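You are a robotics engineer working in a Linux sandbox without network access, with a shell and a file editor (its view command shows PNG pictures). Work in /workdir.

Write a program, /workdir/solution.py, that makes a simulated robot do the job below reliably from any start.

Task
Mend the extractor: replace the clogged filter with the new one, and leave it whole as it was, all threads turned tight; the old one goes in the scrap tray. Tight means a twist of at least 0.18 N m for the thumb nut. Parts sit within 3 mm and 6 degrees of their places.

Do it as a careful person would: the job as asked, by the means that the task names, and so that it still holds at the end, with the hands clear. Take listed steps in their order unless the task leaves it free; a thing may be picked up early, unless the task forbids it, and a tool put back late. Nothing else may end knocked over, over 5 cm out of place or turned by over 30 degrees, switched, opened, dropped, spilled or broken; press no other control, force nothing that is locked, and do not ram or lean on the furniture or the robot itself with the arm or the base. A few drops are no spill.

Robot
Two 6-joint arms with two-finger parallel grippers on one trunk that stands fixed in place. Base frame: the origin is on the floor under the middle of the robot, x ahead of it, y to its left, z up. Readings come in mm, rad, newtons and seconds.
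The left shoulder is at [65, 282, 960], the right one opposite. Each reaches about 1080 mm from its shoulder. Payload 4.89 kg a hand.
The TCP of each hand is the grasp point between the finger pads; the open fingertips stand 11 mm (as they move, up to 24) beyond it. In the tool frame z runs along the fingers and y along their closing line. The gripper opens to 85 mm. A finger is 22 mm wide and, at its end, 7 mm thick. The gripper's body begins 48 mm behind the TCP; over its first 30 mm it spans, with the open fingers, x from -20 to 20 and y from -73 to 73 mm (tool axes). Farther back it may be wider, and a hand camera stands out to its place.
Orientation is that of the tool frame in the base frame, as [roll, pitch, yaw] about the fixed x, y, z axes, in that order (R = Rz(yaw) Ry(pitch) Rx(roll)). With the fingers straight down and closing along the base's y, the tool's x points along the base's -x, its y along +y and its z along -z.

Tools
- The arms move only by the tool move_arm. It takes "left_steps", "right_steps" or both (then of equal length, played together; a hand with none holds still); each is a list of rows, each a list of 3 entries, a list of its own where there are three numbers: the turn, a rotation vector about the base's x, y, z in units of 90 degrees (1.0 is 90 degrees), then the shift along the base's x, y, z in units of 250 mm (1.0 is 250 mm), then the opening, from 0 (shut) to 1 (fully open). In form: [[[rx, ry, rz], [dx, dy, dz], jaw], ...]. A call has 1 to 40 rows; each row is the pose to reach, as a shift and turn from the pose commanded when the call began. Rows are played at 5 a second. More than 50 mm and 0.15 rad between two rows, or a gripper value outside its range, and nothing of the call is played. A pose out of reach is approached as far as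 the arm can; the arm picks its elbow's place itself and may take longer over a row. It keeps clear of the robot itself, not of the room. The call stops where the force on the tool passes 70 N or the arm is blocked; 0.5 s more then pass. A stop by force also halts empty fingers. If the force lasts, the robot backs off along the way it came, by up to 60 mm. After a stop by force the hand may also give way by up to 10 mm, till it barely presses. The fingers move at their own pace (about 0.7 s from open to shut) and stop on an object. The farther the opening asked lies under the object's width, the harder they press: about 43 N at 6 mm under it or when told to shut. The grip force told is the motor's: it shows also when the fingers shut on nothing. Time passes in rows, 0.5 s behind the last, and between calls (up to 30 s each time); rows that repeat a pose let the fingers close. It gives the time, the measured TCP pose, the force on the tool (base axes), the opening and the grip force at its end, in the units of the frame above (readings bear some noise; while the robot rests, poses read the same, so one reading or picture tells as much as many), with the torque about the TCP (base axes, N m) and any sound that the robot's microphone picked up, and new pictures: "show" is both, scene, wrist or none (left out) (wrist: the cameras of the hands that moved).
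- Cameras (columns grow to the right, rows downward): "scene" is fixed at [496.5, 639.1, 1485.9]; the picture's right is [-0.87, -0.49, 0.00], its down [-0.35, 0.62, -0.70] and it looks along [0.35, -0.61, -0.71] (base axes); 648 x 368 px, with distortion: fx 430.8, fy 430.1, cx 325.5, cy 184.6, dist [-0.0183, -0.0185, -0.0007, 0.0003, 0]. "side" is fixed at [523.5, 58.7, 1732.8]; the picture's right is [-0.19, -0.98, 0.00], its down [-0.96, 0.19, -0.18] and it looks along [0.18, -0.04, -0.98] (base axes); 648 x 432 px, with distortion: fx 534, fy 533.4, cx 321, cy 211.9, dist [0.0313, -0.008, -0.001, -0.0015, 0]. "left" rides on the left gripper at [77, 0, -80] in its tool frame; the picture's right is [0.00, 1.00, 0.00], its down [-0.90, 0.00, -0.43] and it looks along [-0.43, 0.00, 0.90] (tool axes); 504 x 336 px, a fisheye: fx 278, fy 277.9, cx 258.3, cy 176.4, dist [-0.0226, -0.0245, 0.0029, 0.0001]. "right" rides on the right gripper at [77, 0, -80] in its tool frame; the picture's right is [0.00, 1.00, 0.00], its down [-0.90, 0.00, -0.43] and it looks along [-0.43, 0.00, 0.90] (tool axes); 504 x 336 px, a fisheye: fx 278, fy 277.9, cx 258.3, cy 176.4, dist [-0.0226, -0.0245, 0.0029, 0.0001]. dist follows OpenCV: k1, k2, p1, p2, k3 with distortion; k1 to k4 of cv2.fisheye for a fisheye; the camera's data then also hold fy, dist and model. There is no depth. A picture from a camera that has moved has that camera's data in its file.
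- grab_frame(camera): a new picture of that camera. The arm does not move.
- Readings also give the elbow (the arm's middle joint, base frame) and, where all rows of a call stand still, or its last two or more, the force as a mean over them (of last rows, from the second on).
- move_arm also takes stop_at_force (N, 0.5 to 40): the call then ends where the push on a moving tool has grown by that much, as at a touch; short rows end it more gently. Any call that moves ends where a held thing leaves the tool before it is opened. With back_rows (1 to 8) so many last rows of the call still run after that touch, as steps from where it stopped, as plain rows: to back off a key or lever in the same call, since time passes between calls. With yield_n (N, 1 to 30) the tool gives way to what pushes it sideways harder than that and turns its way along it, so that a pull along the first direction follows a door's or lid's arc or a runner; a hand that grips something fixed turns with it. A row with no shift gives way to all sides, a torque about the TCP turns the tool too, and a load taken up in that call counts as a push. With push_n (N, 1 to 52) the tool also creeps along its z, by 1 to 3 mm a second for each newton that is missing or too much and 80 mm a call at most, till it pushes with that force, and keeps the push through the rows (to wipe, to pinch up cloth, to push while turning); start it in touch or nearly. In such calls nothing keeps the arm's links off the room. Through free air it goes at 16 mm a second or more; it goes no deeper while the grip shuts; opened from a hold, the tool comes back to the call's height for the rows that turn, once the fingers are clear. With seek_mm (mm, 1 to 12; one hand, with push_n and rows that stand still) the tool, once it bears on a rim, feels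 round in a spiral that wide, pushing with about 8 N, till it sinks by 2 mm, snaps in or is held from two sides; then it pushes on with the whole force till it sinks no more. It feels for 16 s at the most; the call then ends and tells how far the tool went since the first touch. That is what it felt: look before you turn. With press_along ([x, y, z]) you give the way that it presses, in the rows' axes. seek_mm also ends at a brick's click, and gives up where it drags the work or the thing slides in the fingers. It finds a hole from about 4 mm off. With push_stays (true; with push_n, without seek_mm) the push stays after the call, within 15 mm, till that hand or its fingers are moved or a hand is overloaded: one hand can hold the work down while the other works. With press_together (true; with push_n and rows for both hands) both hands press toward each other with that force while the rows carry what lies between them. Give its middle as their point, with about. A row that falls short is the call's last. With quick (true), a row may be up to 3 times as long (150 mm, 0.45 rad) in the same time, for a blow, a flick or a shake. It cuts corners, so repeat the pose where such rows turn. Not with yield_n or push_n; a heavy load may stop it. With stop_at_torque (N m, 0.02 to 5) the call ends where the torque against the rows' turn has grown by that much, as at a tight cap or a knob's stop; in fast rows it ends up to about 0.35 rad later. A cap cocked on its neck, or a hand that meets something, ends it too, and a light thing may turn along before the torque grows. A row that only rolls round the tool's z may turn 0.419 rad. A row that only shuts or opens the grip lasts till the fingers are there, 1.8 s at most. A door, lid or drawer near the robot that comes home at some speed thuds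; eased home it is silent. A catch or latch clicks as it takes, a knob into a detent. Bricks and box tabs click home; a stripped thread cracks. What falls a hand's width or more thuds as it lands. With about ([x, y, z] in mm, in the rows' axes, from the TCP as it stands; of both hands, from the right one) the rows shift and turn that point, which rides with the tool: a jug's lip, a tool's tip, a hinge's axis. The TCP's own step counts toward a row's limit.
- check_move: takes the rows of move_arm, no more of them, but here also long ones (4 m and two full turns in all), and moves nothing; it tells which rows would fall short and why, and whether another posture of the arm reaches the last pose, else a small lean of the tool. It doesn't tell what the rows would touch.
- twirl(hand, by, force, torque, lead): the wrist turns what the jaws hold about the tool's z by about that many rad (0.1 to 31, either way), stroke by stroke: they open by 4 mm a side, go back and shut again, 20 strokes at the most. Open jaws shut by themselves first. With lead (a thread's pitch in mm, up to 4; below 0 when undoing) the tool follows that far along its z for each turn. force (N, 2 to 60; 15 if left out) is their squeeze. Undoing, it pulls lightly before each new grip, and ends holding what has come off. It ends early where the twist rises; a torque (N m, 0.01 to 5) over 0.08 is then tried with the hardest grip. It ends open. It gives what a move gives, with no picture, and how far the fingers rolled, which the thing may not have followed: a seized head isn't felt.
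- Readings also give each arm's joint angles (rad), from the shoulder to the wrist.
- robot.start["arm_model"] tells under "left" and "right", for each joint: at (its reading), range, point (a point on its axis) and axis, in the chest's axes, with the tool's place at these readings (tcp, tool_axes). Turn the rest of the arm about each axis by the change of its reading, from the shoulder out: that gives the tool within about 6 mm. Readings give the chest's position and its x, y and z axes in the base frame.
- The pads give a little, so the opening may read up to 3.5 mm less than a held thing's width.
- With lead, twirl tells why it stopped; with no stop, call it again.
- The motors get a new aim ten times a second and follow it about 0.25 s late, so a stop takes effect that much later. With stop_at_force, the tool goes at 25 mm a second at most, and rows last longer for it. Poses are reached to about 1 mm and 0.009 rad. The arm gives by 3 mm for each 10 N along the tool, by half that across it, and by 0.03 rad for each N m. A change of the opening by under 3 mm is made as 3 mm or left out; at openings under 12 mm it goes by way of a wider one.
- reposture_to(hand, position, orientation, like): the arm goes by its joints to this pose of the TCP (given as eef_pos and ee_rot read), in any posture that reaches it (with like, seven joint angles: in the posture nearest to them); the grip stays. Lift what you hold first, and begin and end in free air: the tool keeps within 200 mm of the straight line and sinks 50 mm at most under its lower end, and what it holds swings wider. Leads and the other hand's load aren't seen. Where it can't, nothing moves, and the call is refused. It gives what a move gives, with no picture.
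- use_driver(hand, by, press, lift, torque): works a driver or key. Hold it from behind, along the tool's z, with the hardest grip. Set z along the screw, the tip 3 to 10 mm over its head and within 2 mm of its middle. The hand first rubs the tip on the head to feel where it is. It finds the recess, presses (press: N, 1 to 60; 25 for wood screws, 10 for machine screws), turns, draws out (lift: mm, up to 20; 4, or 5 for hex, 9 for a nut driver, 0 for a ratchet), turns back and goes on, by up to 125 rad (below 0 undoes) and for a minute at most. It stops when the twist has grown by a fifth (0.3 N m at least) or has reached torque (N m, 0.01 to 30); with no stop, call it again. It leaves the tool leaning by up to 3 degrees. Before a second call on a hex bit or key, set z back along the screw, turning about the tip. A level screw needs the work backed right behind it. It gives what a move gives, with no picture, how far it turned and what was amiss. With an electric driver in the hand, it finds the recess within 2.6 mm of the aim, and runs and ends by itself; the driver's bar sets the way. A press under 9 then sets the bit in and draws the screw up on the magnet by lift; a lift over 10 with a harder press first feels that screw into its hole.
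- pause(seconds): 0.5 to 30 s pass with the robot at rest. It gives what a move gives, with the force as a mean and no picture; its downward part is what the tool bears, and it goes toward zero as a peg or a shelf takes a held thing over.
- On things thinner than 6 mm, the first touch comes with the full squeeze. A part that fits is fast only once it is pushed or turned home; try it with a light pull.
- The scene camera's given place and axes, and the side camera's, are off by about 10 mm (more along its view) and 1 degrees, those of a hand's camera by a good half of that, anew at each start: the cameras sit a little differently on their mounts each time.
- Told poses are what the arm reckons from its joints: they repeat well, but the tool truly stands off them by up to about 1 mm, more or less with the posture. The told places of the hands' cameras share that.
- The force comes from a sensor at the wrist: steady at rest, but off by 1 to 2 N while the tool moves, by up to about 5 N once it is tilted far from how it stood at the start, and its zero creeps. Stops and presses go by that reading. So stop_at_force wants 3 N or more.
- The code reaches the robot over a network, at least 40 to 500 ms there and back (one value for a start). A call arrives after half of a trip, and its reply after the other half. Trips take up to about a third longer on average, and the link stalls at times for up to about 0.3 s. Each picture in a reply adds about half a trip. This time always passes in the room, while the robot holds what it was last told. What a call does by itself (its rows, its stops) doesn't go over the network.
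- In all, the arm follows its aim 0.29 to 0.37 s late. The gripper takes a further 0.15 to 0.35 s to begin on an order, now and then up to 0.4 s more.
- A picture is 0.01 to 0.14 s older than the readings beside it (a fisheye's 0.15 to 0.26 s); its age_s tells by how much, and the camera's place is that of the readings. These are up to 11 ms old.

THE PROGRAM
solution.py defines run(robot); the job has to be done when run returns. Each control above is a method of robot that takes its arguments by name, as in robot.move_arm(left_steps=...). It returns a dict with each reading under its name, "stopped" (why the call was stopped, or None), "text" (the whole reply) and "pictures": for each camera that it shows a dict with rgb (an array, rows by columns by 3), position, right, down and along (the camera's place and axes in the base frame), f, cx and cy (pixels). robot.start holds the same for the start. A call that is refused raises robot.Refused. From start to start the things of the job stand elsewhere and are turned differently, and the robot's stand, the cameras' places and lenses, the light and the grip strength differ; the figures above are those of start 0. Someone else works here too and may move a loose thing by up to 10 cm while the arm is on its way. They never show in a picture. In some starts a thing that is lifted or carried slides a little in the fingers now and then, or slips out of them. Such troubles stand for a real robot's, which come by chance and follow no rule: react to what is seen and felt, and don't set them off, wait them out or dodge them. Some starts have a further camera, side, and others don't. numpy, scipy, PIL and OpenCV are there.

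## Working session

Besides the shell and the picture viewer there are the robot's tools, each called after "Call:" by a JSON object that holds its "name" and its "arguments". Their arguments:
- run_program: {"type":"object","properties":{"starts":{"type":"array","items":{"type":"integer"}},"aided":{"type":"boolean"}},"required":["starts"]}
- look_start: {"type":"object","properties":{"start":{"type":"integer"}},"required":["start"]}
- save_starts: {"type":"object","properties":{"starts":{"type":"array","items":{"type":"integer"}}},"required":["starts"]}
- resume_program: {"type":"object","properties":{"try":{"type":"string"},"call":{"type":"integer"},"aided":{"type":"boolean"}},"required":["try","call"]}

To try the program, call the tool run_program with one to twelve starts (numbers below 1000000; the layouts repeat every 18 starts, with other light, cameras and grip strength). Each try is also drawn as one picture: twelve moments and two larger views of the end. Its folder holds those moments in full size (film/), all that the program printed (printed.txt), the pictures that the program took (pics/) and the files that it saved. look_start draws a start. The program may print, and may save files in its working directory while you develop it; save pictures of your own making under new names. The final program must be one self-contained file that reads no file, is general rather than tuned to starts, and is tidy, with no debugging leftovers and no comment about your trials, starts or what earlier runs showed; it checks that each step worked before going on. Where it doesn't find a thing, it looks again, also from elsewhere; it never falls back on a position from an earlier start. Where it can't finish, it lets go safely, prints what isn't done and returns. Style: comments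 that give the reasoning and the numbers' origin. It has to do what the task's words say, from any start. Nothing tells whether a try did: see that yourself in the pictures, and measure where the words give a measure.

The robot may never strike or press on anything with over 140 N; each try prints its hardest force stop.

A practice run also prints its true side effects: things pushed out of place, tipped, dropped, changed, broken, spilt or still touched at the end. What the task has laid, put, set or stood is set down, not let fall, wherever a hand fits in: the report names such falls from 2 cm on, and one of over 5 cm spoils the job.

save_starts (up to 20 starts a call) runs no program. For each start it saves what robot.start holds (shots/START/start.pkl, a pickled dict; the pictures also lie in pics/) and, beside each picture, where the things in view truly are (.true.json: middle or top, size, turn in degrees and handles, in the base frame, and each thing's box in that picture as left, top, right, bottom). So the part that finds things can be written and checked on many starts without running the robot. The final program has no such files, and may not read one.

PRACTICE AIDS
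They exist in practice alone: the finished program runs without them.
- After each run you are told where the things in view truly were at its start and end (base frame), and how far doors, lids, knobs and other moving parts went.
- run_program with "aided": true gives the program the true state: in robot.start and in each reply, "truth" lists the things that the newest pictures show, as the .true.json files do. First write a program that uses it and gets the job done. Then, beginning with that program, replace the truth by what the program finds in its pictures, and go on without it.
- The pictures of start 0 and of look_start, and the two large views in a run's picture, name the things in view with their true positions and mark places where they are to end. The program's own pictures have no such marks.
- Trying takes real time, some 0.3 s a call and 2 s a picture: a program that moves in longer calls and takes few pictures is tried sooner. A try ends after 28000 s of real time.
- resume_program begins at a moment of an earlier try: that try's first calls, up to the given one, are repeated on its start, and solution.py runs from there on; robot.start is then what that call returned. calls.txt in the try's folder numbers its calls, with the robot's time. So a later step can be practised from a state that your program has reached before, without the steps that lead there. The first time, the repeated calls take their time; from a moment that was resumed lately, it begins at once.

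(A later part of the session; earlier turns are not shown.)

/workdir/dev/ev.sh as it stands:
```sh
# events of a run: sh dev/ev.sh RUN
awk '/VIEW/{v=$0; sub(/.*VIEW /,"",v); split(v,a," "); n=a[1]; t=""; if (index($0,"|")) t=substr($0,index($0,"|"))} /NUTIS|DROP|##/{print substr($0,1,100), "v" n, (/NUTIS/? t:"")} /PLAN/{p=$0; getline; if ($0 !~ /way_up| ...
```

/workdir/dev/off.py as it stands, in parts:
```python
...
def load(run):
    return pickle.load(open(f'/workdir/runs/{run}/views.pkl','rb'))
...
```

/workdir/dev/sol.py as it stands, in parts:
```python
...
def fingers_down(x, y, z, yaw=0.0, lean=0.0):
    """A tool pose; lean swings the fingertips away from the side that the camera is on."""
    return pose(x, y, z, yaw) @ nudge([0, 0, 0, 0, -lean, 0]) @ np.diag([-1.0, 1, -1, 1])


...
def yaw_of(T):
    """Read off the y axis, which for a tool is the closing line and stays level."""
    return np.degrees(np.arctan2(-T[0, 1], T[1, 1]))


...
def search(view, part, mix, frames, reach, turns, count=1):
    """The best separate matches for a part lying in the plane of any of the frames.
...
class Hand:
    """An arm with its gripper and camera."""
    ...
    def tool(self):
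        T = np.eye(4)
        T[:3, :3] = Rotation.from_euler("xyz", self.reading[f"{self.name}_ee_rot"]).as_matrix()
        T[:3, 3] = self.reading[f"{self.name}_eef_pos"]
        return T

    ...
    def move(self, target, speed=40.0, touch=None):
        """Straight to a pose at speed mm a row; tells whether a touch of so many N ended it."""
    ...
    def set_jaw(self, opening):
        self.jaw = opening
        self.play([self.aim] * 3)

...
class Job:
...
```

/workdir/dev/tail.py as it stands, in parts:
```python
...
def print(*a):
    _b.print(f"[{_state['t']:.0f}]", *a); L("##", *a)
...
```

Call:
{"name": "run_program", "arguments": {"starts": [36,37,38,39,40,41,42,43,44,45,46,47], "aided": true}}

```text
start 36: the program ran to its end; ended at 1829 s after 453 calls; force stops 0; side effects: none; picture: runs/018_start36/film.png
truly, at the start (base frame, mm): new filter middle [742.0, 323.0, 753.0], turned -120.0 degrees; filter grille middle [807.0, 80.0, 832.0], turned -90.0 degrees; thumb nut middle [807.0, 146.0, 831.0], turned -90.0 degrees; thumb nut middle [807.0, 15.0, 831.0], turned -90.0 degrees; clogged filter middle [807.0, 80.0, 803.0], turned -90.0 degrees; scrap tray top [842.0, -145.0, 744.0], turned -90.0 degrees; scrap tray middle [842.0, -145.0, 754.0], turned -90.0 degrees
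truly, at the end (base frame, mm): new filter middle [807.0, 80.0, 803.0], turned -90.0 degrees; filter grille middle [807.0, 80.0, 832.0], turned -90.0 degrees; thumb nut middle [807.0, 146.0, 831.0], turned -124.0 degrees; thumb nut middle [807.0, 15.0, 831.0], turned -80.0 degrees; clogged filter middle [842.0, -145.0, 757.0], turned -90.0 degrees; scrap tray top [842.0, -145.0, 744.0], turned -90.0 degrees
[16] done: find the extractor
[43] done: calibrate the left camera
[76] done: calibrate the right camera
[93] done: find the scrap tray
[105] done: find the new filter
[338] done: take off the first thumb nut
[746]   setback: the thumb nut slipped out of the fingers
[810]   setback: the thumb nut slipped out of the fingers
[1028]   setback: the thumb nut slipped out of the fingers
[1098] done: take off the second thumb nut
[1120]   setback: the grille slipped out of the fingers
[1162] done: take off the grille
[1215] done: put the clogged filter in the scrap tray
[1230]   setback: the new filter is no longer where it was seen
[1253]   setback: the new filter slipped out of the fingers
[1298] done: fit the new filter
[1351] done: fit the grille
[1575] done: fit and tighten the first thumb nut
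[1826] done: fit and tighten the second thumb nut

start 37: the program ran to its end; ended at 1344 s after 292 calls; force stops 0; side effects: none; picture: runs/018_start37/film.png
truly, at the start (base frame, mm): new filter middle [818.0, 280.0, 753.0], turned 91.0 degrees; filter grille middle [807.0, 80.0, 832.0], turned -90.0 degrees; thumb nut middle [807.0, 146.0, 831.0], turned -90.0 degrees; thumb nut middle [807.0, 15.0, 831.0], turned -90.0 degrees; clogged filter middle [807.0, 80.0, 803.0], turned -90.0 degrees; scrap tray top [842.0, -145.0, 744.0], turned -90.0 degrees
truly, at the end (base frame, mm): new filter middle [807.0, 80.0, 803.0], turned 90.0 degrees; filter grille middle [807.0, 80.0, 832.0], turned -90.0 degrees; thumb nut middle [807.0, 146.0, 831.0], turned -120.0 degrees; thumb nut middle [807.0, 15.0, 831.0], turned -120.0 degrees; clogged filter middle [842.0, -145.0, 757.0], turned -90.0 degrees; scrap tray top [842.0, -145.0, 744.0], turned -90.0 degrees
[19] done: find the extractor
[48] done: calibrate the left camera
[81] done: calibrate the right camera
[99] done: find the scrap tray
[112] done: find the new filter
[343]   setback: the thumb nut slipped out of the fingers
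[403] done: take off the first thumb nut
[631] done: take off the second thumb nut
[671] done: take off the grille
[730] done: put the clogged filter in the scrap tray
[778] done: fit the new filter
[833] done: fit the grille
[873]   setback: the thumb nut slipped out of the fingers
[1104] done: fit and tighten the first thumb nut
[1340] done: fit and tighten the second thumb nut

start 38: the program ran to its end; ended at 1256 s after 264 calls; force stops 0; side effects: none; picture: runs/018_start38/film.png
truly, at the start (base frame, mm): new filter middle [894.0, 344.0, 753.0], turned -178.0 degrees; filter grille middle [857.0, 80.0, 832.0], turned -90.0 degrees; thumb nut middle [857.0, 146.0, 831.0], turned -90.0 degrees; thumb nut middle [857.0, 15.0, 831.0], turned -90.0 degrees; clogged filter middle [857.0, 80.0, 803.0], turned -90.0 degrees; scrap tray top [892.0, -145.0, 744.0], turned -90.0 degrees
truly, at the end (base frame, mm): new filter middle [857.0, 80.0, 803.0], turned 90.0 degrees; filter grille middle [857.0, 80.0, 832.0], turned -90.0 degrees; thumb nut middle [857.0, 146.0, 831.0], turned -124.0 degrees; thumb nut middle [857.0, 15.0, 831.0], turned -122.0 degrees; clogged filter middle [891.0, -144.0, 757.0], turned -90.0 degrees; scrap tray top [892.0, -145.0, 744.0], turned -90.0 degrees
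[35] done: find the extractor
[63] done: calibrate the left camera
[98] done: calibrate the right camera
[116] done: find the scrap tray
[129] done: find the new filter
[358] done: take off the first thumb nut
[585] done: take off the second thumb nut
[624] done: take off the grille
[682] done: put the clogged filter in the scrap tray
[732] done: fit the new filter
[777] done: fit the grille
[1013] done: fit and tighten the first thumb nut
[1252] done: fit and tighten the second thumb nut

start 39: the program ran to its end; ended at 1386 s after 270 calls; force stops 0; side effects: none; picture: runs/018_start39/film.png
truly, at the start (base frame, mm): new filter middle [864.0, 281.0, 753.0], turned -173.0 degrees; filter grille middle [807.0, 80.0, 832.0], turned -90.0 degrees; thumb nut middle [807.0, 146.0, 831.0], turned -90.0 degrees; thumb nut middle [807.0, 15.0, 831.0], turned -90.0 degrees; clogged filter middle [807.0, 80.0, 803.0], turned -90.0 degrees; scrap tray top [842.0, -145.0, 744.0], turned -90.0 degrees; scrap tray middle [842.0, -145.0, 754.0], turned -90.0 degrees
truly, at the end (base frame, mm): new filter middle [806.0, 80.0, 803.0], turned 90.0 degrees; filter grille middle [807.0, 80.0, 832.0], turned -90.0 degrees; thumb nut middle [807.0, 146.0, 831.0], turned 58.0 degrees; thumb nut middle [807.0, 15.0, 831.0], turned -120.0 degrees; clogged filter middle [841.0, -145.0, 757.0], turned -90.0 degrees; scrap tray top [842.0, -145.0, 744.0], turned -90.0 degrees
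[17] done: find the extractor
[47] done: calibrate the left camera
[82] done: calibrate the right camera
[100] done: find the scrap tray
[120] done: find the new filter
[447] done: take off the first thumb nut
[681] done: take off the second thumb nut
[723] done: take off the grille
[779] done: put the clogged filter in the scrap tray
[831] done: fit the new filter
[845]   setback: the grille is no longer where it was seen
[903] done: fit the grille
[1135] done: fit and tighten the first thumb nut
[1381] done: fit and tighten the second thumb nut

start 40: the program ran to its end; ended at 1313 s after 269 calls; force stops 0; side effects: none; picture: runs/018_start40/film.png
truly, at the start (base frame, mm): new filter middle [785.0, 223.0, 753.0], turned 83.0 degrees; filter grille middle [857.0, -20.0, 832.0], turned -90.0 degrees; thumb nut middle [857.0, 46.0, 831.0], turned -90.0 degrees; thumb nut middle [857.0, -85.0, 831.0], turned -90.0 degrees; clogged filter middle [857.0, -20.0, 803.0], turned -90.0 degrees; scrap tray top [892.0, -245.0, 744.0], turned -90.0 degrees
truly, at the end (base frame, mm): new filter middle [856.0, -20.0, 803.0], turned 90.0 degrees; filter grille middle [858.0, -20.0, 832.0], turned -90.0 degrees; thumb nut middle [857.0, 45.0, 831.0], turned -121.0 degrees; thumb nut middle [857.0, -86.0, 831.0], turned 54.0 degrees; clogged filter middle [891.0, -245.0, 757.0], turned -90.0 degrees; scrap tray top [892.0, -245.0, 744.0], turned -90.0 degrees
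[16] done: find the extractor
[51] done: calibrate the left camera
[85] done: calibrate the right camera
[93] done: find the scrap tray
[106] done: find the new filter
[340] done: take off the first thumb nut
[634] done: take off the second thumb nut
[674] done: take off the grille
[717] done: put the clogged filter in the scrap tray
[743]   setback: the new filter slipped out of the fingers
[789] done: fit the new filter
[839] done: fit the grille
[1076] done: fit and tighten the first thumb nut
[1309] done: fit and tighten the second thumb nut

start 41: the program ran to its end; ended at 1357 s after 265 calls; force stops 0; side effects: none; picture: runs/018_start41/film.png
truly, at the start (base frame, mm): new filter middle [757.0, 252.0, 753.0], turned 165.0 degrees; filter grille middle [807.0, 30.0, 832.0], turned -90.0 degrees; thumb nut middle [807.0, 96.0, 831.0], turned -90.0 degrees; thumb nut middle [807.0, -35.0, 831.0], turned -90.0 degrees; clogged filter middle [807.0, 30.0, 803.0], turned -90.0 degrees; scrap tray top [842.0, -195.0, 744.0], turned -90.0 degrees; scrap tray middle [842.0, -195.0, 754.0], turned -90.0 degrees
truly, at the end (base frame, mm): new filter middle [807.0, 30.0, 803.0], turned 90.0 degrees; filter grille middle [807.0, 30.0, 832.0], turned -90.0 degrees; thumb nut middle [807.0, 95.0, 831.0], turned -120.0 degrees; thumb nut middle [807.0, -36.0, 831.0], turned 57.0 degrees; clogged filter middle [842.0, -195.0, 757.0], turned -90.0 degrees; scrap tray top [842.0, -195.0, 744.0], turned -90.0 degrees
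[24] done: find the extractor
[54] done: calibrate the left camera
[90] done: calibrate the right camera
[108] done: find the scrap tray
[122] done: find the new filter
[356] done: take off the first thumb nut
[646] done: take off the second thumb nut
[693] done: take off the grille
[754] done: put the clogged filter in the scrap tray
[805] done: fit the new filter
[863] done: fit the grille
[1107] done: fit and tighten the first thumb nut
[1352] done: fit and tighten the second thumb nut

start 42: the program ran to its end; ended at 1343 s after 265 calls; force stops 0; side effects: none; picture: runs/018_start42/film.png
truly, at the start (base frame, mm): new filter middle [738.0, 211.0, 753.0], turned -108.0 degrees; filter grille middle [807.0, 30.0, 832.0], turned -90.0 degrees; thumb nut middle [807.0, 96.0, 831.0], turned -90.0 degrees; thumb nut middle [807.0, -35.0, 831.0], turned -90.0 degrees; clogged filter middle [807.0, 30.0, 803.0], turned -90.0 degrees; scrap tray top [842.0, -195.0, 744.0], turned -90.0 degrees; scrap tray middle [842.0, -195.0, 754.0], turned -90.0 degrees
truly, at the end (base frame, mm): new filter middle [807.0, 30.0, 803.0], turned -90.0 degrees; filter grille middle [807.0, 30.0, 832.0], turned -90.0 degrees; thumb nut middle [807.0, 96.0, 831.0], turned -124.0 degrees; thumb nut middle [807.0, -35.0, 831.0], turned -3.0 degrees; clogged filter middle [842.0, -195.0, 757.0], turned -90.0 degrees; scrap tray top [842.0, -195.0, 744.0], turned -90.0 degrees
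[21] done: find the extractor
[54] done: calibrate the left camera
[91] done: calibrate the right camera
[110] done: find the scrap tray
[124] done: find the new filter
[357] done: take off the first thumb nut
[619] done: take off the second thumb nut
[668] done: take off the grille
[729] done: put the clogged filter in the scrap tray
[780] done: fit the new filter
[841] done: fit the grille
[1088] done: fit and tighten the first thumb nut
[1338] done: fit and tighten the second thumb nut

start 43: the program ran to its end; ended at 1266 s after 258 calls; force stops 0; side effects: none; picture: runs/018_start43/film.png
truly, at the start (base frame, mm): new filter middle [800.0, 335.0, 753.0], turned 104.0 degrees; filter grille middle [857.0, 80.0, 832.0], turned -90.0 degrees; thumb nut middle [857.0, 146.0, 831.0], turned -90.0 degrees; thumb nut middle [857.0, 15.0, 831.0], turned -90.0 degrees; clogged filter middle [857.0, 80.0, 803.0], turned -90.0 degrees; scrap tray top [892.0, -145.0, 744.0], turned -90.0 degrees
truly, at the end (base frame, mm): new filter middle [857.0, 80.0, 803.0], turned 90.0 degrees; filter grille middle [857.0, 80.0, 832.0], turned -90.0 degrees; thumb nut middle [857.0, 145.0, 831.0], turned -113.0 degrees; thumb nut middle [857.0, 14.0, 831.0], turned 3.0 degrees; clogged filter middle [891.0, -145.0, 757.0], turned -90.0 degrees; scrap tray top [892.0, -145.0, 744.0], turned -90.0 degrees
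[20] done: find the extractor
[51] done: calibrate the left camera
[87] done: calibrate the right camera
[105] done: find the scrap tray
[118] done: find the new filter
[349] done: take off the first thumb nut
[602] done: take off the second thumb nut
[642] done: take off the grille
[702] done: put the clogged filter in the scrap tray
[750] done: fit the new filter
[807] done: fit the grille
[1035] done: fit and tighten the first thumb nut
[1262] done: fit and tighten the second thumb nut

start 44: the program ran to its end; ended at 1871 s after 356 calls; force stops 0; side effects: none; picture: runs/018_start44/film.png
truly, at the start (base frame, mm): new filter middle [781.0, 346.0, 753.0], turned -22.0 degrees; filter grille middle [807.0, 130.0, 832.0], turned -90.0 degrees; thumb nut middle [807.0, 196.0, 831.0], turned -90.0 degrees; thumb nut middle [807.0, 65.0, 831.0], turned -90.0 degrees; clogged filter middle [807.0, 130.0, 803.0], turned -90.0 degrees; scrap tray top [842.0, -95.0, 744.0], turned -90.0 degrees; scrap tray middle [842.0, -95.0, 754.0], turned -90.0 degrees
truly, at the end (base frame, mm): new filter middle [807.0, 130.0, 803.0], turned -90.0 degrees; filter grille middle [807.0, 129.0, 832.0], turned -90.0 degrees; thumb nut middle [807.0, 196.0, 831.0], turned -88.0 degrees; thumb nut middle [807.0, 65.0, 831.0], turned 3.0 degrees; clogged filter middle [842.0, -95.0, 757.0], turned -90.0 degrees; scrap tray top [842.0, -95.0, 744.0], turned -90.0 degrees
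[18] done: find the extractor
[46] done: calibrate the left camera
[79] done: calibrate the right camera
[109] done: find the scrap tray
[122] done: find the new filter
[367]   setback: the thumb nut slipped out of the fingers
[497]   setback: the thumb nut slipped out of the fingers
[579] done: take off the first thumb nut
[1152]   setback: the thumb nut doesn't come off
[1194] done: take off the second thumb nut
[1232] done: take off the grille
[1288] done: put the clogged filter in the scrap tray
[1336] done: fit the new filter
[1392] done: fit the grille
[1624] done: fit and tighten the first thumb nut
[1867] done: fit and tighten the second thumb nut

start 45: the program ran to its end; ended at 1288 s after 258 calls; force stops 0; side effects: none; picture: runs/018_start45/film.png
truly, at the start (base frame, mm): new filter middle [720.0, 339.0, 753.0], turned 82.0 degrees; filter grille middle [807.0, 130.0, 832.0], turned -90.0 degrees; thumb nut middle [807.0, 196.0, 831.0], turned -90.0 degrees; thumb nut middle [807.0, 65.0, 831.0], turned -90.0 degrees; clogged filter middle [807.0, 130.0, 803.0], turned -90.0 degrees; scrap tray top [842.0, -95.0, 744.0], turned -90.0 degrees; scrap tray middle [842.0, -95.0, 754.0], turned -90.0 degrees
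truly, at the end (base frame, mm): new filter middle [807.0, 130.0, 803.0], turned 90.0 degrees; filter grille middle [807.0, 130.0, 832.0], turned -90.0 degrees; thumb nut middle [807.0, 196.0, 831.0], turned -123.0 degrees; thumb nut middle [807.0, 65.0, 831.0], turned -119.0 degrees; clogged filter middle [841.0, -95.0, 757.0], turned -90.0 degrees; scrap tray top [842.0, -95.0, 744.0], turned -90.0 degrees
[16] done: find the extractor
[45] done: calibrate the left camera
[79] done: calibrate the right camera
[96] done: find the scrap tray
[109] done: find the new filter
[364] done: take off the first thumb nut
[631] done: take off the second thumb nut
[671] done: take off the grille
[728] done: put the clogged filter in the scrap tray
[774] done: fit the new filter
[829] done: fit the grille
[1058] done: fit and tighten the first thumb nut
[1284] done: fit and tighten the second thumb nut

start 46: the program ran to its end; ended at 1261 s after 258 calls; force stops 0; side effects: none; picture: runs/018_start46/film.png
truly, at the start (base frame, mm): new filter middle [799.0, 148.0, 753.0], turned 129.0 degrees; filter grille middle [857.0, -70.0, 832.0], turned -90.0 degrees; thumb nut middle [857.0, -4.0, 831.0], turned -90.0 degrees; thumb nut middle [857.0, -135.0, 831.0], turned -90.0 degrees; clogged filter middle [857.0, -70.0, 803.0], turned -90.0 degrees; scrap tray top [892.0, -295.0, 744.0], turned -90.0 degrees; scrap tray middle [892.0, -295.0, 754.0], turned -90.0 degrees
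truly, at the end (base frame, mm): new filter middle [857.0, -70.0, 803.0], turned 90.0 degrees; filter grille middle [858.0, -70.0, 832.0], turned -90.0 degrees; thumb nut middle [857.0, -4.0, 831.0], turned -126.0 degrees; thumb nut middle [857.0, -135.0, 831.0], turned -112.0 degrees; clogged filter middle [892.0, -295.0, 757.0], turned -90.0 degrees; scrap tray top [892.0, -295.0, 744.0], turned -90.0 degrees
[26] done: find the extractor
[65] done: calibrate the left camera
[101] done: calibrate the right camera
[109] done: find the scrap tray
[122] done: find the new filter
[361] done: take off the first thumb nut
[593] done: take off the second thumb nut
[634] done: take off the grille
[678] done: put the clogged filter in the scrap tray
[733] done: fit the new filter
[782] done: fit the grille
[1025] done: fit and tighten the first thumb nut
[1257] done: fit and tighten the second thumb nut

start 47: the program ran to its end; ended at 1407 s after 301 calls; force stops 0; side effects: none; picture: runs/018_start47/film.png
truly, at the start (base frame, mm): new filter middle [785.0, 269.0, 753.0], turned -28.0 degrees; filter grille middle [857.0, 80.0, 832.0], turned -90.0 degrees; thumb nut middle [857.0, 146.0, 831.0], turned -90.0 degrees; thumb nut middle [857.0, 15.0, 831.0], turned -90.0 degrees; clogged filter middle [857.0, 80.0, 803.0], turned -90.0 degrees; scrap tray top [892.0, -145.0, 744.0], turned -90.0 degrees; scrap tray middle [892.0, -145.0, 754.0], turned -90.0 degrees
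truly, at the end (base frame, mm): new filter middle [857.0, 80.0, 803.0], turned -90.0 degrees; filter grille middle [857.0, 80.0, 832.0], turned -90.0 degrees; thumb nut middle [857.0, 146.0, 831.0], turned 55.0 degrees; thumb nut middle [857.0, 15.0, 831.0], turned -85.0 degrees; clogged filter middle [891.0, -145.0, 757.0], turned -90.0 degrees; scrap tray top [892.0, -145.0, 744.0], turned -90.0 degrees
[38] done: find the extractor
[69] done: calibrate the left camera
[107] done: calibrate the right camera
[126] done: find the scrap tray
[139] done: find the new filter
[400] done: take off the first thumb nut
[638] done: take off the second thumb nut
[682] done: take off the grille
[743] done: put the clogged filter in the scrap tray
[761]   setback: the new filter is no longer where it was seen
[813] done: fit the new filter
[873] done: fit the grille
[1111] done: fit and tighten the first thumb nut
[1152]   setback: the thumb nut slipped out of the fingers
[1402] done: fit and tighten the second thumb nut
```

```bash
cd /workdir && awk -F'[][]' '$2+0>575 && $2+0<1200' runs/018_start44/log.txt | cut -c1-260 | head -80
```

```text
[  575.1]   let_go>set_jaw l 673.5 195.4 765.7 | 178.6 -0.7 -180.0 F 0.0 -0.6 0.6 T 0.02 g 40.4  
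[  577.7]   go>rise l 673.1 195.5 874.3 | 178.6 -0.6 -180.0 F 0.1 -0.6 -0.2 T 0.01 g 85.2  
[  578.9]   look_from>go l 672.8 195.7 874.1 | 179.9 0.1 -180.0 F 0.1 -0.2 -0.2 T 0.0 g 85.2  
[  578.9] VIEW 42 lies_at look_from
[  578.9] DET 42 lies_at thumb nut [672.47 195.55 740.26] yaw 30.02 tilt 1.3 ERR [-0.43 -0.31 -0.25] 0.0 tilt 0
[  578.9] ## done: take off the first thumb nut
[  581.2]   look_from>go l 676.6 130.3 1019.7 | -179.8 0.0 -180.0 F 0.0 0.0 0.1 T 0.0 g 85.2  
[  581.2] VIEW 43 find_room look_from
[  581.2] PARK 43 [('grille', array([686.97, -48.19])), ('thumb nut', array([672.92, 103.81]))]
[  583.5]   nut_height>go l 806.5 63.9 887.2 | -179.9 -0.4 180.0 F -0.5 -0.2 0.5 T 0.01 g 40.4  
[  583.5] VIEW 44 g nut_height
[  583.5] NUTH 44 1.0800051906014687
[  586.4]   straddle>lower l 806.7 64.0 849.4 | -179.9 -0.3 -179.9 F -0.3 -0.4 0.1 T 0.01 g 40.4  
[  659.0]   unscrew>twirl l 806.7 64.2 852.6 | 179.5 0.7 -50.3 F -0.2 0.0 0.0 T 0.01 g 38.8  ['fingers rolled: -14.835', 'strokes: 6']
[  660.1]   straddle>lower l 806.3 64.2 852.6 | -179.8 0.0 -50.3 F -0.4 -0.1 -0.2 T 0.01 g 38.8  
[  727.1]   unscrew>twirl l 806.6 63.7 855.2 | -179.4 0.5 -40.5 F 0.1 -0.4 0.0 T 0.02 g 38.8  ['fingers rolled: -12.741', 'strokes: 5']
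[  728.2]   straddle>lower l 806.7 63.8 855.3 | -179.9 -0.1 -40.5 F -0.2 -0.5 0.3 T 0.02 g 38.8  
[  795.9]   unscrew>twirl l 806.7 63.3 858.8 | -179.8 0.4 -40.8 F -0.4 -0.6 0.1 T 0.01 g 38.8  ['fingers rolled: -12.566', 'strokes: 5']
[  797.1]   straddle>lower l 806.6 63.4 854.8 | -179.8 -0.1 -40.8 F -0.2 -0.8 0.4 T 0.02 g 38.8  
[  866.8]   unscrew>twirl l 806.8 63.7 856.3 | -179.9 0.2 -40.6 F -0.2 -0.5 0.5 T 0.0 g 38.8  ['fingers rolled: -12.566', 'strokes: 5']
[  868.0]   straddle>lower l 806.9 63.8 855.1 | -179.9 0.2 -40.6 F -0.4 -0.8 0.4 T 0.01 g 38.8  
[  937.8]   unscrew>twirl l 806.8 63.4 858.2 | -180.0 0.7 -40.8 F -0.3 -0.3 0.5 T 0.02 g 38.8  ['fingers rolled: -12.566', 'strokes: 5']
[  939.0]   straddle>lower l 806.8 63.5 854.9 | 180.0 0.2 -40.8 F -0.2 -0.8 0.4 T 0.03 g 38.8  
[ 1008.7]   unscrew>twirl l 806.5 63.9 857.9 | -180.0 0.9 -41.1 F -0.3 -0.8 0.1 T 0.02 g 38.8  ['fingers rolled: -12.566', 'strokes: 5']
[ 1009.9]   straddle>lower l 806.3 64.3 855.0 | -179.9 -0.1 -41.1 F -0.5 -0.6 0.5 T 0.02 g 38.8  
[ 1080.9]   unscrew>twirl l 806.3 64.1 856.8 | -179.6 0.0 -41.5 F -0.3 -0.7 0.3 T 0.03 g 38.4  ['fingers rolled: -12.566', 'strokes: 5']
[ 1082.1]   straddle>lower l 806.2 64.0 855.1 | 179.9 0.0 -41.5 F -0.5 -0.6 0.3 T 0.02 g 38.4  
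[ 1151.6]   unscrew>twirl l 806.8 64.2 856.1 | 179.6 0.5 -42.0 F -0.4 -0.3 0.4 T 0.02 g 38.4  ['fingers rolled: -12.566', 'strokes: 5']
[ 1151.6] ##   setback: the thumb nut doesn't come off
[ 1153.4]   recover>rise l 806.4 64.4 904.1 | 179.6 0.5 -42.0 F 0.0 -0.6 0.2 T 0.0 g 38.4  
[ 1153.4] RECOVERED
[ 1158.8]   look_from>go l 677.3 130.0 1019.8 | -180.0 0.0 -180.0 F 0.0 -0.7 -0.2 T 0.0 g 85.2  
[ 1158.8] VIEW 45 find_room look_from
[ 1158.8] PARK 45 [('grille', array([686.97, -48.19])), ('thumb nut', array([672.92, 103.81]))]
[ 1161.1]   nut_height>go l 806.0 64.0 887.9 | -180.0 -0.1 -180.0 F -0.3 -0.6 0.3 T 0.01 g 40.0  
[ 1161.1] VIEW 46 g nut_height
[ 1161.1] NUTH 46 6.78108508437731
[ 1163.8]   straddle>lower l 806.4 64.0 855.8 | -180.0 -0.1 -180.0 F -0.4 -0.7 0.5 T 0.03 g 40.0  
[ 1172.9]   unscrew>twirl l 806.8 63.4 861.3 | 180.0 -0.2 -50.2 F -0.3 -0.7 -0.9 T 0.01 g 25.6 it has come off its thread and is still held ['fingers rolled: -2.269', 'strokes: 2']
[ 1174.9]   take_off_nut>unscrew l 807.0 63.3 875.4 | 180.0 -0.2 -50.2 F -0.2 -0.6 -0.8 T 0.01 g 25.6  
[ 1179.9]   put>go l 673.3 103.8 875.8 | 180.0 0.0 -180.0 F 0.0 -0.6 -0.3 T 0.01 g 25.6  
[ 1179.9] VIEW 47 g check_hold
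[ 1179.9] DET 47 check_hold thumb nut [674.49 103.65 849.63] yaw 0.01 tilt 0.5 ERR [ 0.43 -0.35  0.13] 0.0 tilt 0
[ 1179.9] HOLD [-1.19 -0.17 26.17] yaw 0.02 tilt 179.5
[ 1185.2]   put>lower l 672.0 104.4 778.2 | 180.0 0.0 -180.0 F -0.5 -0.5 0.0 T 0.02 g 25.6  
[ 1188.2]   take_off_nut>put l 672.0 103.8 766.0 | 180.0 0.0 -180.0 F -0.7 -0.4 1.5 T 0.02 g 25.6 row 12 (left hand): TOUCH; the commanded pose now lies on the row's li 
[ 1190.2]   let_go>set_jaw l 672.0 103.8 766.0 | 180.0 0.0 -180.0 F -0.4 -0.5 0.8 T 0.02 g 39.6  
[ 1192.8]   go>rise l 671.8 104.0 873.9 | 180.0 0.0 -180.0 F -0.1 -0.2 -0.2 T 0.0 g 85.2  
[ 1194.0]   look_from>go l 672.3 103.3 874.1 | 180.0 0.0 -180.0 F -0.3 -0.5 0.0 T 0.01 g 85.2  
[ 1194.0] VIEW 48 lies_at look_from
[ 1194.0] DET 48 lies_at thumb nut [671.17 103.71 742.88] yaw 90.01 tilt 2.0 ERR [-1.58 -1.23  2.37] 0.0 tilt 0
[ 1194.0] ## done: take off the second thumb nut
[ 1196.1]   look_from>go l 676.9 130.1 1019.5 | 180.0 0.0 -180.0 F -0.4 -0.6 0.0 T 0.0 g 85.2  
[ 1196.1] VIEW 49 find_room look_from
[ 1196.1] PARK 49 [('grille', array([686.97, -48.19]))]
[ 1198.2]   look_from>go l 807.0 129.9 978.8 | 180.0 -0.4 -180.0 F -0.5 -0.7 0.5 T 0.02 g 85.2  
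[ 1198.2] VIEW 50 survey look_from
[ 1198.2] DET 50 find grille [806.76 129.09 818.91] yaw 89.93 tilt 0.3 ERR [-0.29 -0.92 -1.09] -0.1 tilt 0
[ 1198.2] PLAN left tilt 0 0 post [116. -12. -78.] [144. -27. -63.] goal [686.97 -48.19 739.72] yaw 90.02 tilt 0.0
```

```bash
cd /workdir && sh dev/ev.sh 018_start36; echo; sh dev/ev.sh 018_start44 | head -30; echo; sh dev/ev.sh 018_start37 | head -30
```

```text
[ 16] ## done: find the extractor v0 
[ 43] ## done: calibrate the left camera v7 
[ 75] ## done: calibrate the right camera v14 
[ 92] ## done: find the scrap tray v16 
[ 105] ## done: find the new filter v18 
[ 337] ## done: take off the first thumb nut v22 
[ 745] ## setback: the thumb nut slipped out of the fingers v25 
[ 774] NUTIS OVER [636 53 740] yaw 0 tilt 0 v31 | mb nut [635, 53, 747] y-152 t180
[ 809] ## setback: the thumb nut slipped out of the fingers v31 
[ 842] NUTIS OVER [ 686 -100 740] yaw 0 tilt 0 v37 | mb nut [685, -99, 747] y-179 t180
[ 900] NUTIS OVER [ 689 -208 740] yaw 0 tilt 0 v40 | mb nut [687, -208, 747] y-180 t180
[ 900] PLAN right tilt 25 55 post [363 8 -8] [ 61 -2 -17] goal [ 688 -207 752] yaw -30 tilt 80.0
[ 954] NUTIS ASIDE [ 691 -212 740 ] yaw -28 tilt 0 v43 | mb nut [694, -215, 753] y-118 t90
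[ 954] PLAN right tilt 25 55 post [332 13 -38] [162 -9 -35] goal [ 688 -207 752] yaw -60 tilt 80.0
[ 1006] NUTIS UP [ 694 -219 740] yaw 0 tilt 0 v46 
[ 1006] PLAN right tilt 0 0 post [263 6 -6] [176 25 5] goal [672 14 740] yaw 29 tilt 0.0
[ 1027] ## setback: the thumb nut slipped out of the fingers v49 
[ 1057] NUTIS UP [ 694 -220 740] yaw 0 tilt 0 v55 
[ 1057] PLAN right tilt 0 0 post [263 6 -6] [151 28 2] goal [672 56 740] yaw 29 tilt 0.0
[ 1097] ## done: take off the second thumb nut v60 
[ 1106] PLAN left tilt 0 0 post [ 96 -15 -75] [113 -30 -60] goal [688 -95 740] yaw 89 tilt 0.0
[ 1120] ## setback: the grille slipped out of the fingers v63 
[ 1129] PLAN left tilt 0 0 post [ 96 -15 -75] [115 -30 -60] goal [686 -95 740] yaw 89 tilt 0.0
[ 1162] ## done: take off the grille v68 
[ 1214] ## done: put the clogged filter in the scrap tray v72 
[ 1220] PLAN left tilt 1 0 post [240 3 -48] [ 99 -15 -0] goal [806 80 790] yaw 179 tilt 0.0
[ 1230] ## setback: the new filter is no longer where it was seen v76 
[ 1237] PLAN left tilt 0 0 post [227 -3 -42] [ 99 -15 -0] goal [806 80 790] yaw 179 tilt 0.0
[ 1253] ## setback: the new filter slipped out of the fingers v81 
[ 1259] PLAN left tilt 0 0 post [226 -3 -47] [ 99 -15 -0] goal [806 80 790] yaw 179 tilt 0.0
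[ 1297] ## done: fit the new filter v88 
[ 1351] ## done: fit the grille v95 
[ 1366] NUTIS UP [671 146 740] yaw 0 tilt 0 v100 
[ 1366] PLAN left tilt 0 0 post [258 -13 -2] [119 -10 -5] goal [806 145 829] yaw -0 tilt 0.0
[ 1574] ## done: fit and tighten the first thumb nut v107 
[ 1596] NUTIS UP [672 56 740] yaw 0 tilt 0 v112 
[ 1825] ## done: fit and tighten the second thumb nut v123 

[ 18] ## done: find the extractor v0 
[ 45] ## done: calibrate the left camera v7 
[ 79] ## done: calibrate the right camera v14 
[ 108] ## done: find the scrap tray v18 
[ 121] ## done: find the new filter v20 
[ 367] ## setback: the thumb nut slipped out of the fingers v22 
[ 390] NUTIS OVER [676 225 739] yaw 0 tilt 0 v28 | mb nut [676, 226, 747] y-98 t180
[ 390] PLAN left tilt 0 0 post [282 -6 6] [144 -27 -3] goal [686 -48 739] yaw -29 tilt 0.0
[ 455] NUTIS OVER [688 -49 739] yaw 0 tilt 0 v31 
[ 455] PLAN right tilt 25 55 post [303 18 11] [153 3 -49] goal [686 -48 751] yaw -65 tilt 80.0
[ 496] ## setback: the thumb nut slipped out of the fingers v31 
[ 536] NUTIS UP [705 -71 739] yaw 0 tilt 0 v37 
[ 536] PLAN left tilt 0 0 post [115 -28 -2] [276 -8 8] goal [672 195 739] yaw 30 tilt 0.0
[ 578] ## done: take off the first thumb nut v42 
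[ 1151] ## setback: the thumb nut doesn't come off v44 
[ 1194] ## done: take off the second thumb nut v48 
[ 1198] PLAN left tilt 0 0 post [116 -12 -78] [144 -27 -63] goal [686 -48 739] yaw 90 tilt 0.0
[ 1232] ## done: take off the grille v53 
[ 1287] ## done: put the clogged filter in the scrap tray v57 
[ 1293] PLAN left tilt 0 0 post [201 5 4] [119 -12 -48] goal [806 129 789] yaw 0 tilt 0.0
[ 1335] ## done: fit the new filter v64 
[ 1391] ## done: fit the grille v71 
[ 1407] NUTIS UP [672 195 739] yaw 0 tilt 0 v76 
[ 1407] PLAN left tilt 0 0 post [277 -8 -7] [135 -7 -8] goal [806 195 829] yaw 0 tilt 0.0
[ 1624] ## done: fit and tighten the first thumb nut v83 
[ 1646] NUTIS UP [672 104 739] yaw 0 tilt 0 v88 
[ 1866] ## done: fit and tighten the second thumb nut v95 

[ 19] ## done: find the extractor v0 
[ 47] ## done: calibrate the left camera v7 
[ 81] ## done: calibrate the right camera v14 
[ 98] ## done: find the scrap tray v16 
[ 111] ## done: find the new filter v18 
[ 343] ## setback: the thumb nut slipped out of the fingers v20 
[ 403] ## done: take off the first thumb nut v24 
[ 631] ## done: take off the second thumb nut v28 
[ 635] PLAN left tilt 0 0 post [ 96 -15 -75] [116 -30 -60] goal [686 -94 739] yaw 89 tilt 0.0
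[ 671] ## done: take off the grille v33 
[ 730] ## done: put the clogged filter in the scrap tray v37 
[ 737] PLAN left tilt 1 0 post [156 -0 -14] [ 99 -15 0] goal [806 79 789] yaw 179 tilt 0.0
[ 777] ## done: fit the new filter v44 
[ 833] ## done: fit the grille v51 
[ 851] NUTIS UP [702 219 739] yaw 0 tilt 0 v56 
[ 851] PLAN left tilt 0 0 post [256 -6 -9] [119 -11 -5] goal [806 145 829] yaw -0 tilt 0.0
[ 873] ## setback: the thumb nut slipped out of the fingers v59 
[ 894] NUTIS UP [700 212 739] yaw 0 tilt 0 v64 
[ 894] PLAN left tilt 0 0 post [255 -6 -9] [119 -11 -5] goal [806 145 829] yaw -0 tilt 0.0
[ 1104] ## done: fit and tighten the first thumb nut v71 
[ 1126] NUTIS UP [671 55 739] yaw 0 tilt 0 v76 
[ 1339] ## done: fit and tighten the second thumb nut v83 
```

```bash
cd /workdir && cat > dev/t32.py <<'EOF'
import pickle,glob,re,sys
for run in sorted(glob.glob(f'runs/{sys.argv[1]}_*')):
    V=pickle.load(open(run+'/views.pkl','rb'))
    first=[t for v in V[:6] for t in v['truth'] or [] if 'nut' in t['name']][:2]
    out={}
    for v in V:
        for t in v['truth'] or []:
            if 'nut' in t['name'] and t['centre'][2]>825: out[round(t['centre'][1]/40)]=(t['centre'][2],t['yaw'])
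    tw=[l for l in open(run+'/log.txt') if 'fit_nut>twirl' in l and 'torque' in l]
    print(run[-7:],[(t['centre'][2],t['yaw']) for t in first],'->',list(out.values()),[re.search(r'\| (\S+ \S+ \S+) F.* T (\S+)',l).groups() for l in tw])
EOF
python3 dev/t32.py 018; grep -h 'fit_nut>' runs/018_start42/log.txt | grep twirl | cut -c1-330; tail -12 runs/018_start42/calls.txt | cut -c1-200
```

```text
start36 [(831.0, -90.0), (831.0, -90.0)] -> [(831.0, -124.0), (831.0, -80.0), (857.0, -45.0)] [('179.9 -0.2 -170.1', '0.01'), ('179.7 0.5 145.3', '0.01')]
start37 [(831.0, -90.0), (831.0, -90.0)] -> [(831.0, -120.0), (831.0, -120.0), (857.0, -89.0), (856.0, -90.0)] [('179.9 0.3 -166.7', '-0.02'), ('179.9 0.2 134.5', '-0.02')]
start38 [(831.0, -90.0), (831.0, -90.0)] -> [(831.0, -124.0), (831.0, -122.0), (857.0, -90.0), (857.0, -90.0)] [('-179.8 -0.3 -170.3', '-0.03'), ('-180.0 0.6 133.8', '-0.01')]
start39 [(831.0, -90.0), (831.0, -90.0)] -> [(831.0, 58.0), (831.0, -120.0), (858.0, 94.0), (857.0, -89.0)] [('179.8 0.1 -167.9', '0.01'), ('-179.9 0.1 135.0', '0.02')]
start40 [(831.0, -90.0), (831.0, -90.0)] -> [(831.0, -121.0), (831.0, 54.0), (858.0, 90.0)] [('179.9 0.1 135.0', '0.0'), ('179.7 -0.2 -170.4', '0.0')]
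start41 [(831.0, -90.0), (831.0, -90.0)] -> [(831.0, -120.0), (831.0, 57.0), (857.0, 91.0)] [('180.0 0.2 134.7', '-0.01'), ('179.8 0.3 -168.0', '-0.02')]
start42 [(831.0, -90.0), (831.0, -90.0)] -> [(831.0, -124.0), (831.0, -3.0), (859.0, 32.0)] [('-179.8 -0.2 -170.3', '-0.03'), ('-179.8 0.1 -168.6', '0.02')]
start43 [(831.0, -90.0), (831.0, -90.0)] -> [(831.0, -113.0), (831.0, 3.0), (859.0, 33.0)] [('-180.0 0.3 142.1', '0.02'), ('179.8 0.2 138.5', '0.03')]
start44 [(831.0, -90.0), (831.0, -90.0)] -> [(831.0, -88.0), (831.0, 3.0), (857.0, 35.0)] [('179.8 -0.1 -163.6', '0.03'), ('179.9 0.0 138.0', '0.01')]
start45 [(831.0, -90.0), (831.0, -90.0)] -> [(831.0, -123.0), (831.0, -119.0), (858.0, -87.0)] [('179.9 0.1 -170.8', '-0.05'), ('-179.7 -0.2 135.9', '-0.04')]
start46 [(831.0, -90.0), (831.0, -90.0)] -> [(831.0, -126.0), (831.0, -112.0), (854.0, -91.0)] [('179.5 -0.1 -169.7', '0.05'), ('179.9 0.5 -155.8', '0.02')]
start47 [(831.0, -90.0), (831.0, -90.0)] -> [(831.0, 55.0), (831.0, -85.0), (856.0, -88.0)] [('179.8 0.2 -170.8', '-0.03'), ('-179.9 0.3 141.5', '-0.02')]
[  983.2]   fit_nut>twirl l 807.1 95.4 851.2 | -179.9 -0.6 19.4 F 0.5 0.4 0.0 T -0.03 g 38.4  ['fingers rolled: 18.5', 'strokes: 7']
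[ 1047.5]   fit_nut>twirl l 807.4 95.6 851.4 | -179.7 -0.2 19.2 F 0.5 0.4 -0.6 T -0.02 g 38.8  ['fingers rolled: 15.708', 'strokes: 6']
[ 1084.7]   fit_nut>twirl l 806.8 95.6 852.8 | -179.8 -0.2 -170.3 F 0.6 0.4 -0.1 T -0.03 g 39.2 the twist at the wrist rose to the torque asked for ['fingers rolled: 3.979', 'strokes: 4']
[ 1232.7]   fit_nut>twirl r 807.3 -35.3 850.9 | 180.0 -0.9 49.7 F -0.2 -0.1 0.1 T 0.01 g 38.4  ['fingers rolled: 17.977', 'strokes: 7']
[ 1297.9]   fit_nut>twirl r 807.5 -35.2 850.4 | -179.6 -0.6 49.6 F -0.4 -0.5 0.0 T 0.0 g 38.8  ['fingers rolled: 15.708', 'strokes: 6']
[ 1335.2]   fit_nut>twirl r 806.8 -35.3 852.5 | -179.8 0.1 -168.6 F -0.3 -0.6 -0.5 T 0.02 g 39.2 the twist at the wrist rose to the torque asked for ['fingers rolled: 4.433', 'strokes: 4']
254 1164.2 s move_arm
255 1164.6 s grab_frame
256 1167.6 s move_arm
257 1232.7 s twirl
258 1234.1 s move_arm
259 1297.9 s twirl
260 1299.3 s move_arm
261 1335.2 s twirl
262 1336.8 s move_arm
263 1338.4 s move_arm
264 1338.8 s grab_frame
265 1342.7 s move_arm
```

```bash
cd /workdir && cat > dev/torq.py <<'EOF'


def run(robot):
    hand = Hand(robot, "right") if False else None
    job = Job.__new__(Job)
    class R:
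        start = dict(robot.start); Refused = robot.Refused
        def __getattr__(s, n): return getattr(robot, n)
    R.start.setdefault("arm_model", {"right": {"point": [[65, -282, 0]]}, "left": {"point": [[65, 282, 0]]}})
    R.start.setdefault("chest position", [0, 0, 960])
    hand = Hand(R(), "right"); hand.jaw = hand.gap
    print(hand.tool[:3, 3], hand.gap)
    hand.move(fingers_down(807, -35.3, 851.5, 0), 5)
    hand.set_jaw(0.0)
    def state():
        r = robot.grab_frame(camera="right")
        return [t['yaw'] for t in r['truth'] if 'nut' in t['name'] and t['centre'][1] < 0]
    print('start', hand.reading['right_torque'], state())
    for step in [-0.25] * 4 + [0.25] * 16:
        hand.aim = hand.aim
        r = robot.move_arm(right_steps=[[[0, 0, step / 90], [0, 0, 0], 0]] * 4)
        print(step, round(np.degrees(r['right_ee_rot'][2]), 2), r['right_torque'][2], state())
    for step in [2] * 6:
        r = robot.move_arm(right_steps=[[[0, 0, step / 90], [0, 0, 0], 0]] * 4)
        print(step, round(np.degrees(r['right_ee_rot'][2]), 2), r['right_torque'][2], state())
EOF
cat dev/sol.py dev/torq.py > solution.py
```

```text
(no output)
```

Call:
{"name": "resume_program", "arguments": {"try": "018_start42", "call": 261, "aided": true}}

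```text
start 42: the program ran to its end; ended at 1401 s after 55 calls; force stops 0; side effects: fx nut1 is still touched; picture: runs/019_start42/film.png
truly, at the start (base frame, mm): new filter middle [738.0, 211.0, 753.0], turned -108.0 degrees; filter grille middle [807.0, 30.0, 832.0], turned -90.0 degrees; thumb nut middle [807.0, 96.0, 831.0], turned -90.0 degrees; thumb nut middle [807.0, -35.0, 831.0], turned -90.0 degrees; clogged filter middle [807.0, 30.0, 803.0], turned -90.0 degrees; scrap tray top [842.0, -195.0, 744.0], turned -90.0 degrees; scrap tray middle [842.0, -195.0, 754.0], turned -90.0 degrees
truly, at the end (base frame, mm): new filter middle [807.0, 30.0, 803.0], turned -90.0 degrees; filter grille middle [807.0, 30.0, 832.0], turned -90.0 degrees; thumb nut middle [807.0, 96.0, 831.0], turned -124.0 degrees; thumb nut middle [807.0, -35.0, 831.0], turned -1.0 degrees; clogged filter middle [842.0, -195.0, 757.0], turned -90.0 degrees; scrap tray top [842.0, -195.0, 744.0], turned -90.0 degrees; scrap tray middle [842.0, -195.0, 754.0], turned -90.0 degrees; extractor leaflet middle [1032.0, 117.0, 873.0], turned -92.0 degrees
[806.9 -35.3 852.5] 39.2
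start [-0.09, -0.11, 0.07] [-3.0]
-0.25 -179.79 0.03 [-3.0]
-0.25 179.85 0.17 [-3.0]
-0.25 179.62 0.21 [-3.0]
-0.25 179.39 0.12 [-3.0]
0.25 179.39 0.1 [-3.0]
0.25 179.39 0.09 [-3.0]
0.25 179.79 -0.05 [-3.0]
0.25 179.91 0.03 [-3.0]
0.25 -179.62 0.02 [-3.0]
0.25 -179.51 0.03 [-3.0]
0.25 -179.11 -0.06 [-2.0]
0.25 -178.93 0.03 [-2.0]
0.25 -178.48 0.02 [-2.0]
0.25 -178.42 0.04 [-2.0]
0.25 -178.3 0.09 [-2.0]
0.25 -177.9 -0.01 [-2.0]
0.25 -177.67 0.02 [-2.0]
0.25 -177.33 -0.01 [-2.0]
0.25 -177.1 0.07 [-2.0]
0.25 -177.1 0.13 [-2.0]
2 -175.1 -0.03 [-2.0]
2 -173.03 -0.02 [-2.0]
2 -170.68 0.09 [-2.0]
2 -169.08 -0.08 [-2.0]
2 -167.07 -0.13 [-1.0]
2 -165.13 -0.15 [-1.0]
```

```bash
cd /workdir && cat > dev/torq.py <<'EOF'


def run(robot):
    class R:
        start = dict(robot.start); Refused = robot.Refused
        def __getattr__(s, n): return getattr(robot, n)
    R.start.setdefault("arm_model", {"right": {"point": [[65, -282, 0]]}, "left": {"point": [[65, 282, 0]]}})
    R.start.setdefault("chest position", [0, 0, 960])
    hand = Hand(R(), "right"); hand.jaw = hand.gap
    def state():
        r = robot.grab_frame(camera="right")
        return [t['yaw'] for t in r['truth'] if 'nut' in t['name'] and t['centre'][1] < 0]
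    for sign, tq in ((-1, 0.18), (-1, 0.24), (-1, 0.3), (-1, 0.4), (1, 0.18), (1, 0.25)):
        hand.jaw = 40
        hand.move(fingers_down(807, -35.3, 851.5, 0), 5)
        hand.set_jaw(0.0)
        before = state()
        rows = [[[0, 0, sign * 2.0 * k / 90], [0, 0, 0], 0] for k in range(1, 31)]
        r = robot.move_arm(right_steps=rows, stop_at_torque=tq)
        hand.reading = r; hand.aim = hand.tool
        print('tighter' if sign < 0 else 'looser', tq, 'hand', round(yaw_of(hand.tool), 1), 'T', r['right_torque'][2], 'gap', r['right_finger_gap'], 'grip', r['right_grip_force'], before, state(), (r['stopped'] or '')[:90])
        hand.set_jaw(40)
EOF
cat dev/sol.py dev/torq.py > solution.py
```

```text
(no output)
```

Call:
{"name": "resume_program", "arguments": {"try": "018_start42", "call": 261, "aided": true}}

```text
start 42: the program ran to its end; ended at 1392 s after 36 calls; force stops 0; side effects: none; picture: runs/020_start42/film.png
truly, at the start (base frame, mm): new filter middle [738.0, 211.0, 753.0], turned -108.0 degrees; filter grille middle [807.0, 30.0, 832.0], turned -90.0 degrees; thumb nut middle [807.0, 96.0, 831.0], turned -90.0 degrees; thumb nut middle [807.0, -35.0, 831.0], turned -90.0 degrees; clogged filter middle [807.0, 30.0, 803.0], turned -90.0 degrees; scrap tray top [842.0, -195.0, 744.0], turned -90.0 degrees; scrap tray middle [842.0, -195.0, 754.0], turned -90.0 degrees
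truly, at the end (base frame, mm): new filter middle [807.0, 30.0, 803.0], turned -90.0 degrees; filter grille middle [807.0, 30.0, 832.0], turned -90.0 degrees; thumb nut middle [807.0, 96.0, 831.0], turned -124.0 degrees; thumb nut middle [807.0, -35.0, 831.0], turned -3.0 degrees; clogged filter middle [842.0, -195.0, 757.0], turned -90.0 degrees; scrap tray top [842.0, -195.0, 744.0], turned -90.0 degrees; scrap tray middle [842.0, -195.0, 754.0], turned -90.0 degrees; extractor leaflet middle [1032.0, 117.0, 873.0], turned -92.0 degrees
tighter 0.18 hand -0.8 T -0.21 gap 26.0 grip 35.6 [-3.0] [-3.0] stopped in row 3 (right hand): the torque grew by the amount asked; the commanded pose is 
tighter 0.24 hand -0.5 T -0.23 gap 26.0 grip 35.8 [-3.0] [-2.0] stopped in row 3 (right hand): the torque grew by the amount asked; the commanded pose is 
tighter 0.3 hand -18.9 T -0.17 gap 25.2 grip 35.7 [-2.0] [-3.0] stopped in row 11 (right hand): the torque grew by the amount asked; the commanded pose is
tighter 0.4 hand -21.7 T -0.03 gap 25.6 grip 35.9 [-2.0] [-3.0] stopped in row 12 (right hand): the torque grew by the amount asked; the commanded pose is
looser 0.18 hand 11.1 T 0.33 gap 25.2 grip 35.7 [-3.0] [-3.0] stopped in row 7 (right hand): the torque grew by the amount asked; the commanded pose is 
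looser 0.25 hand 12.6 T 0.27 gap 25.2 grip 35.9 [-3.0] [-3.0] stopped in row 8 (right hand): the torque grew by the amount asked; the commanded pose is
```

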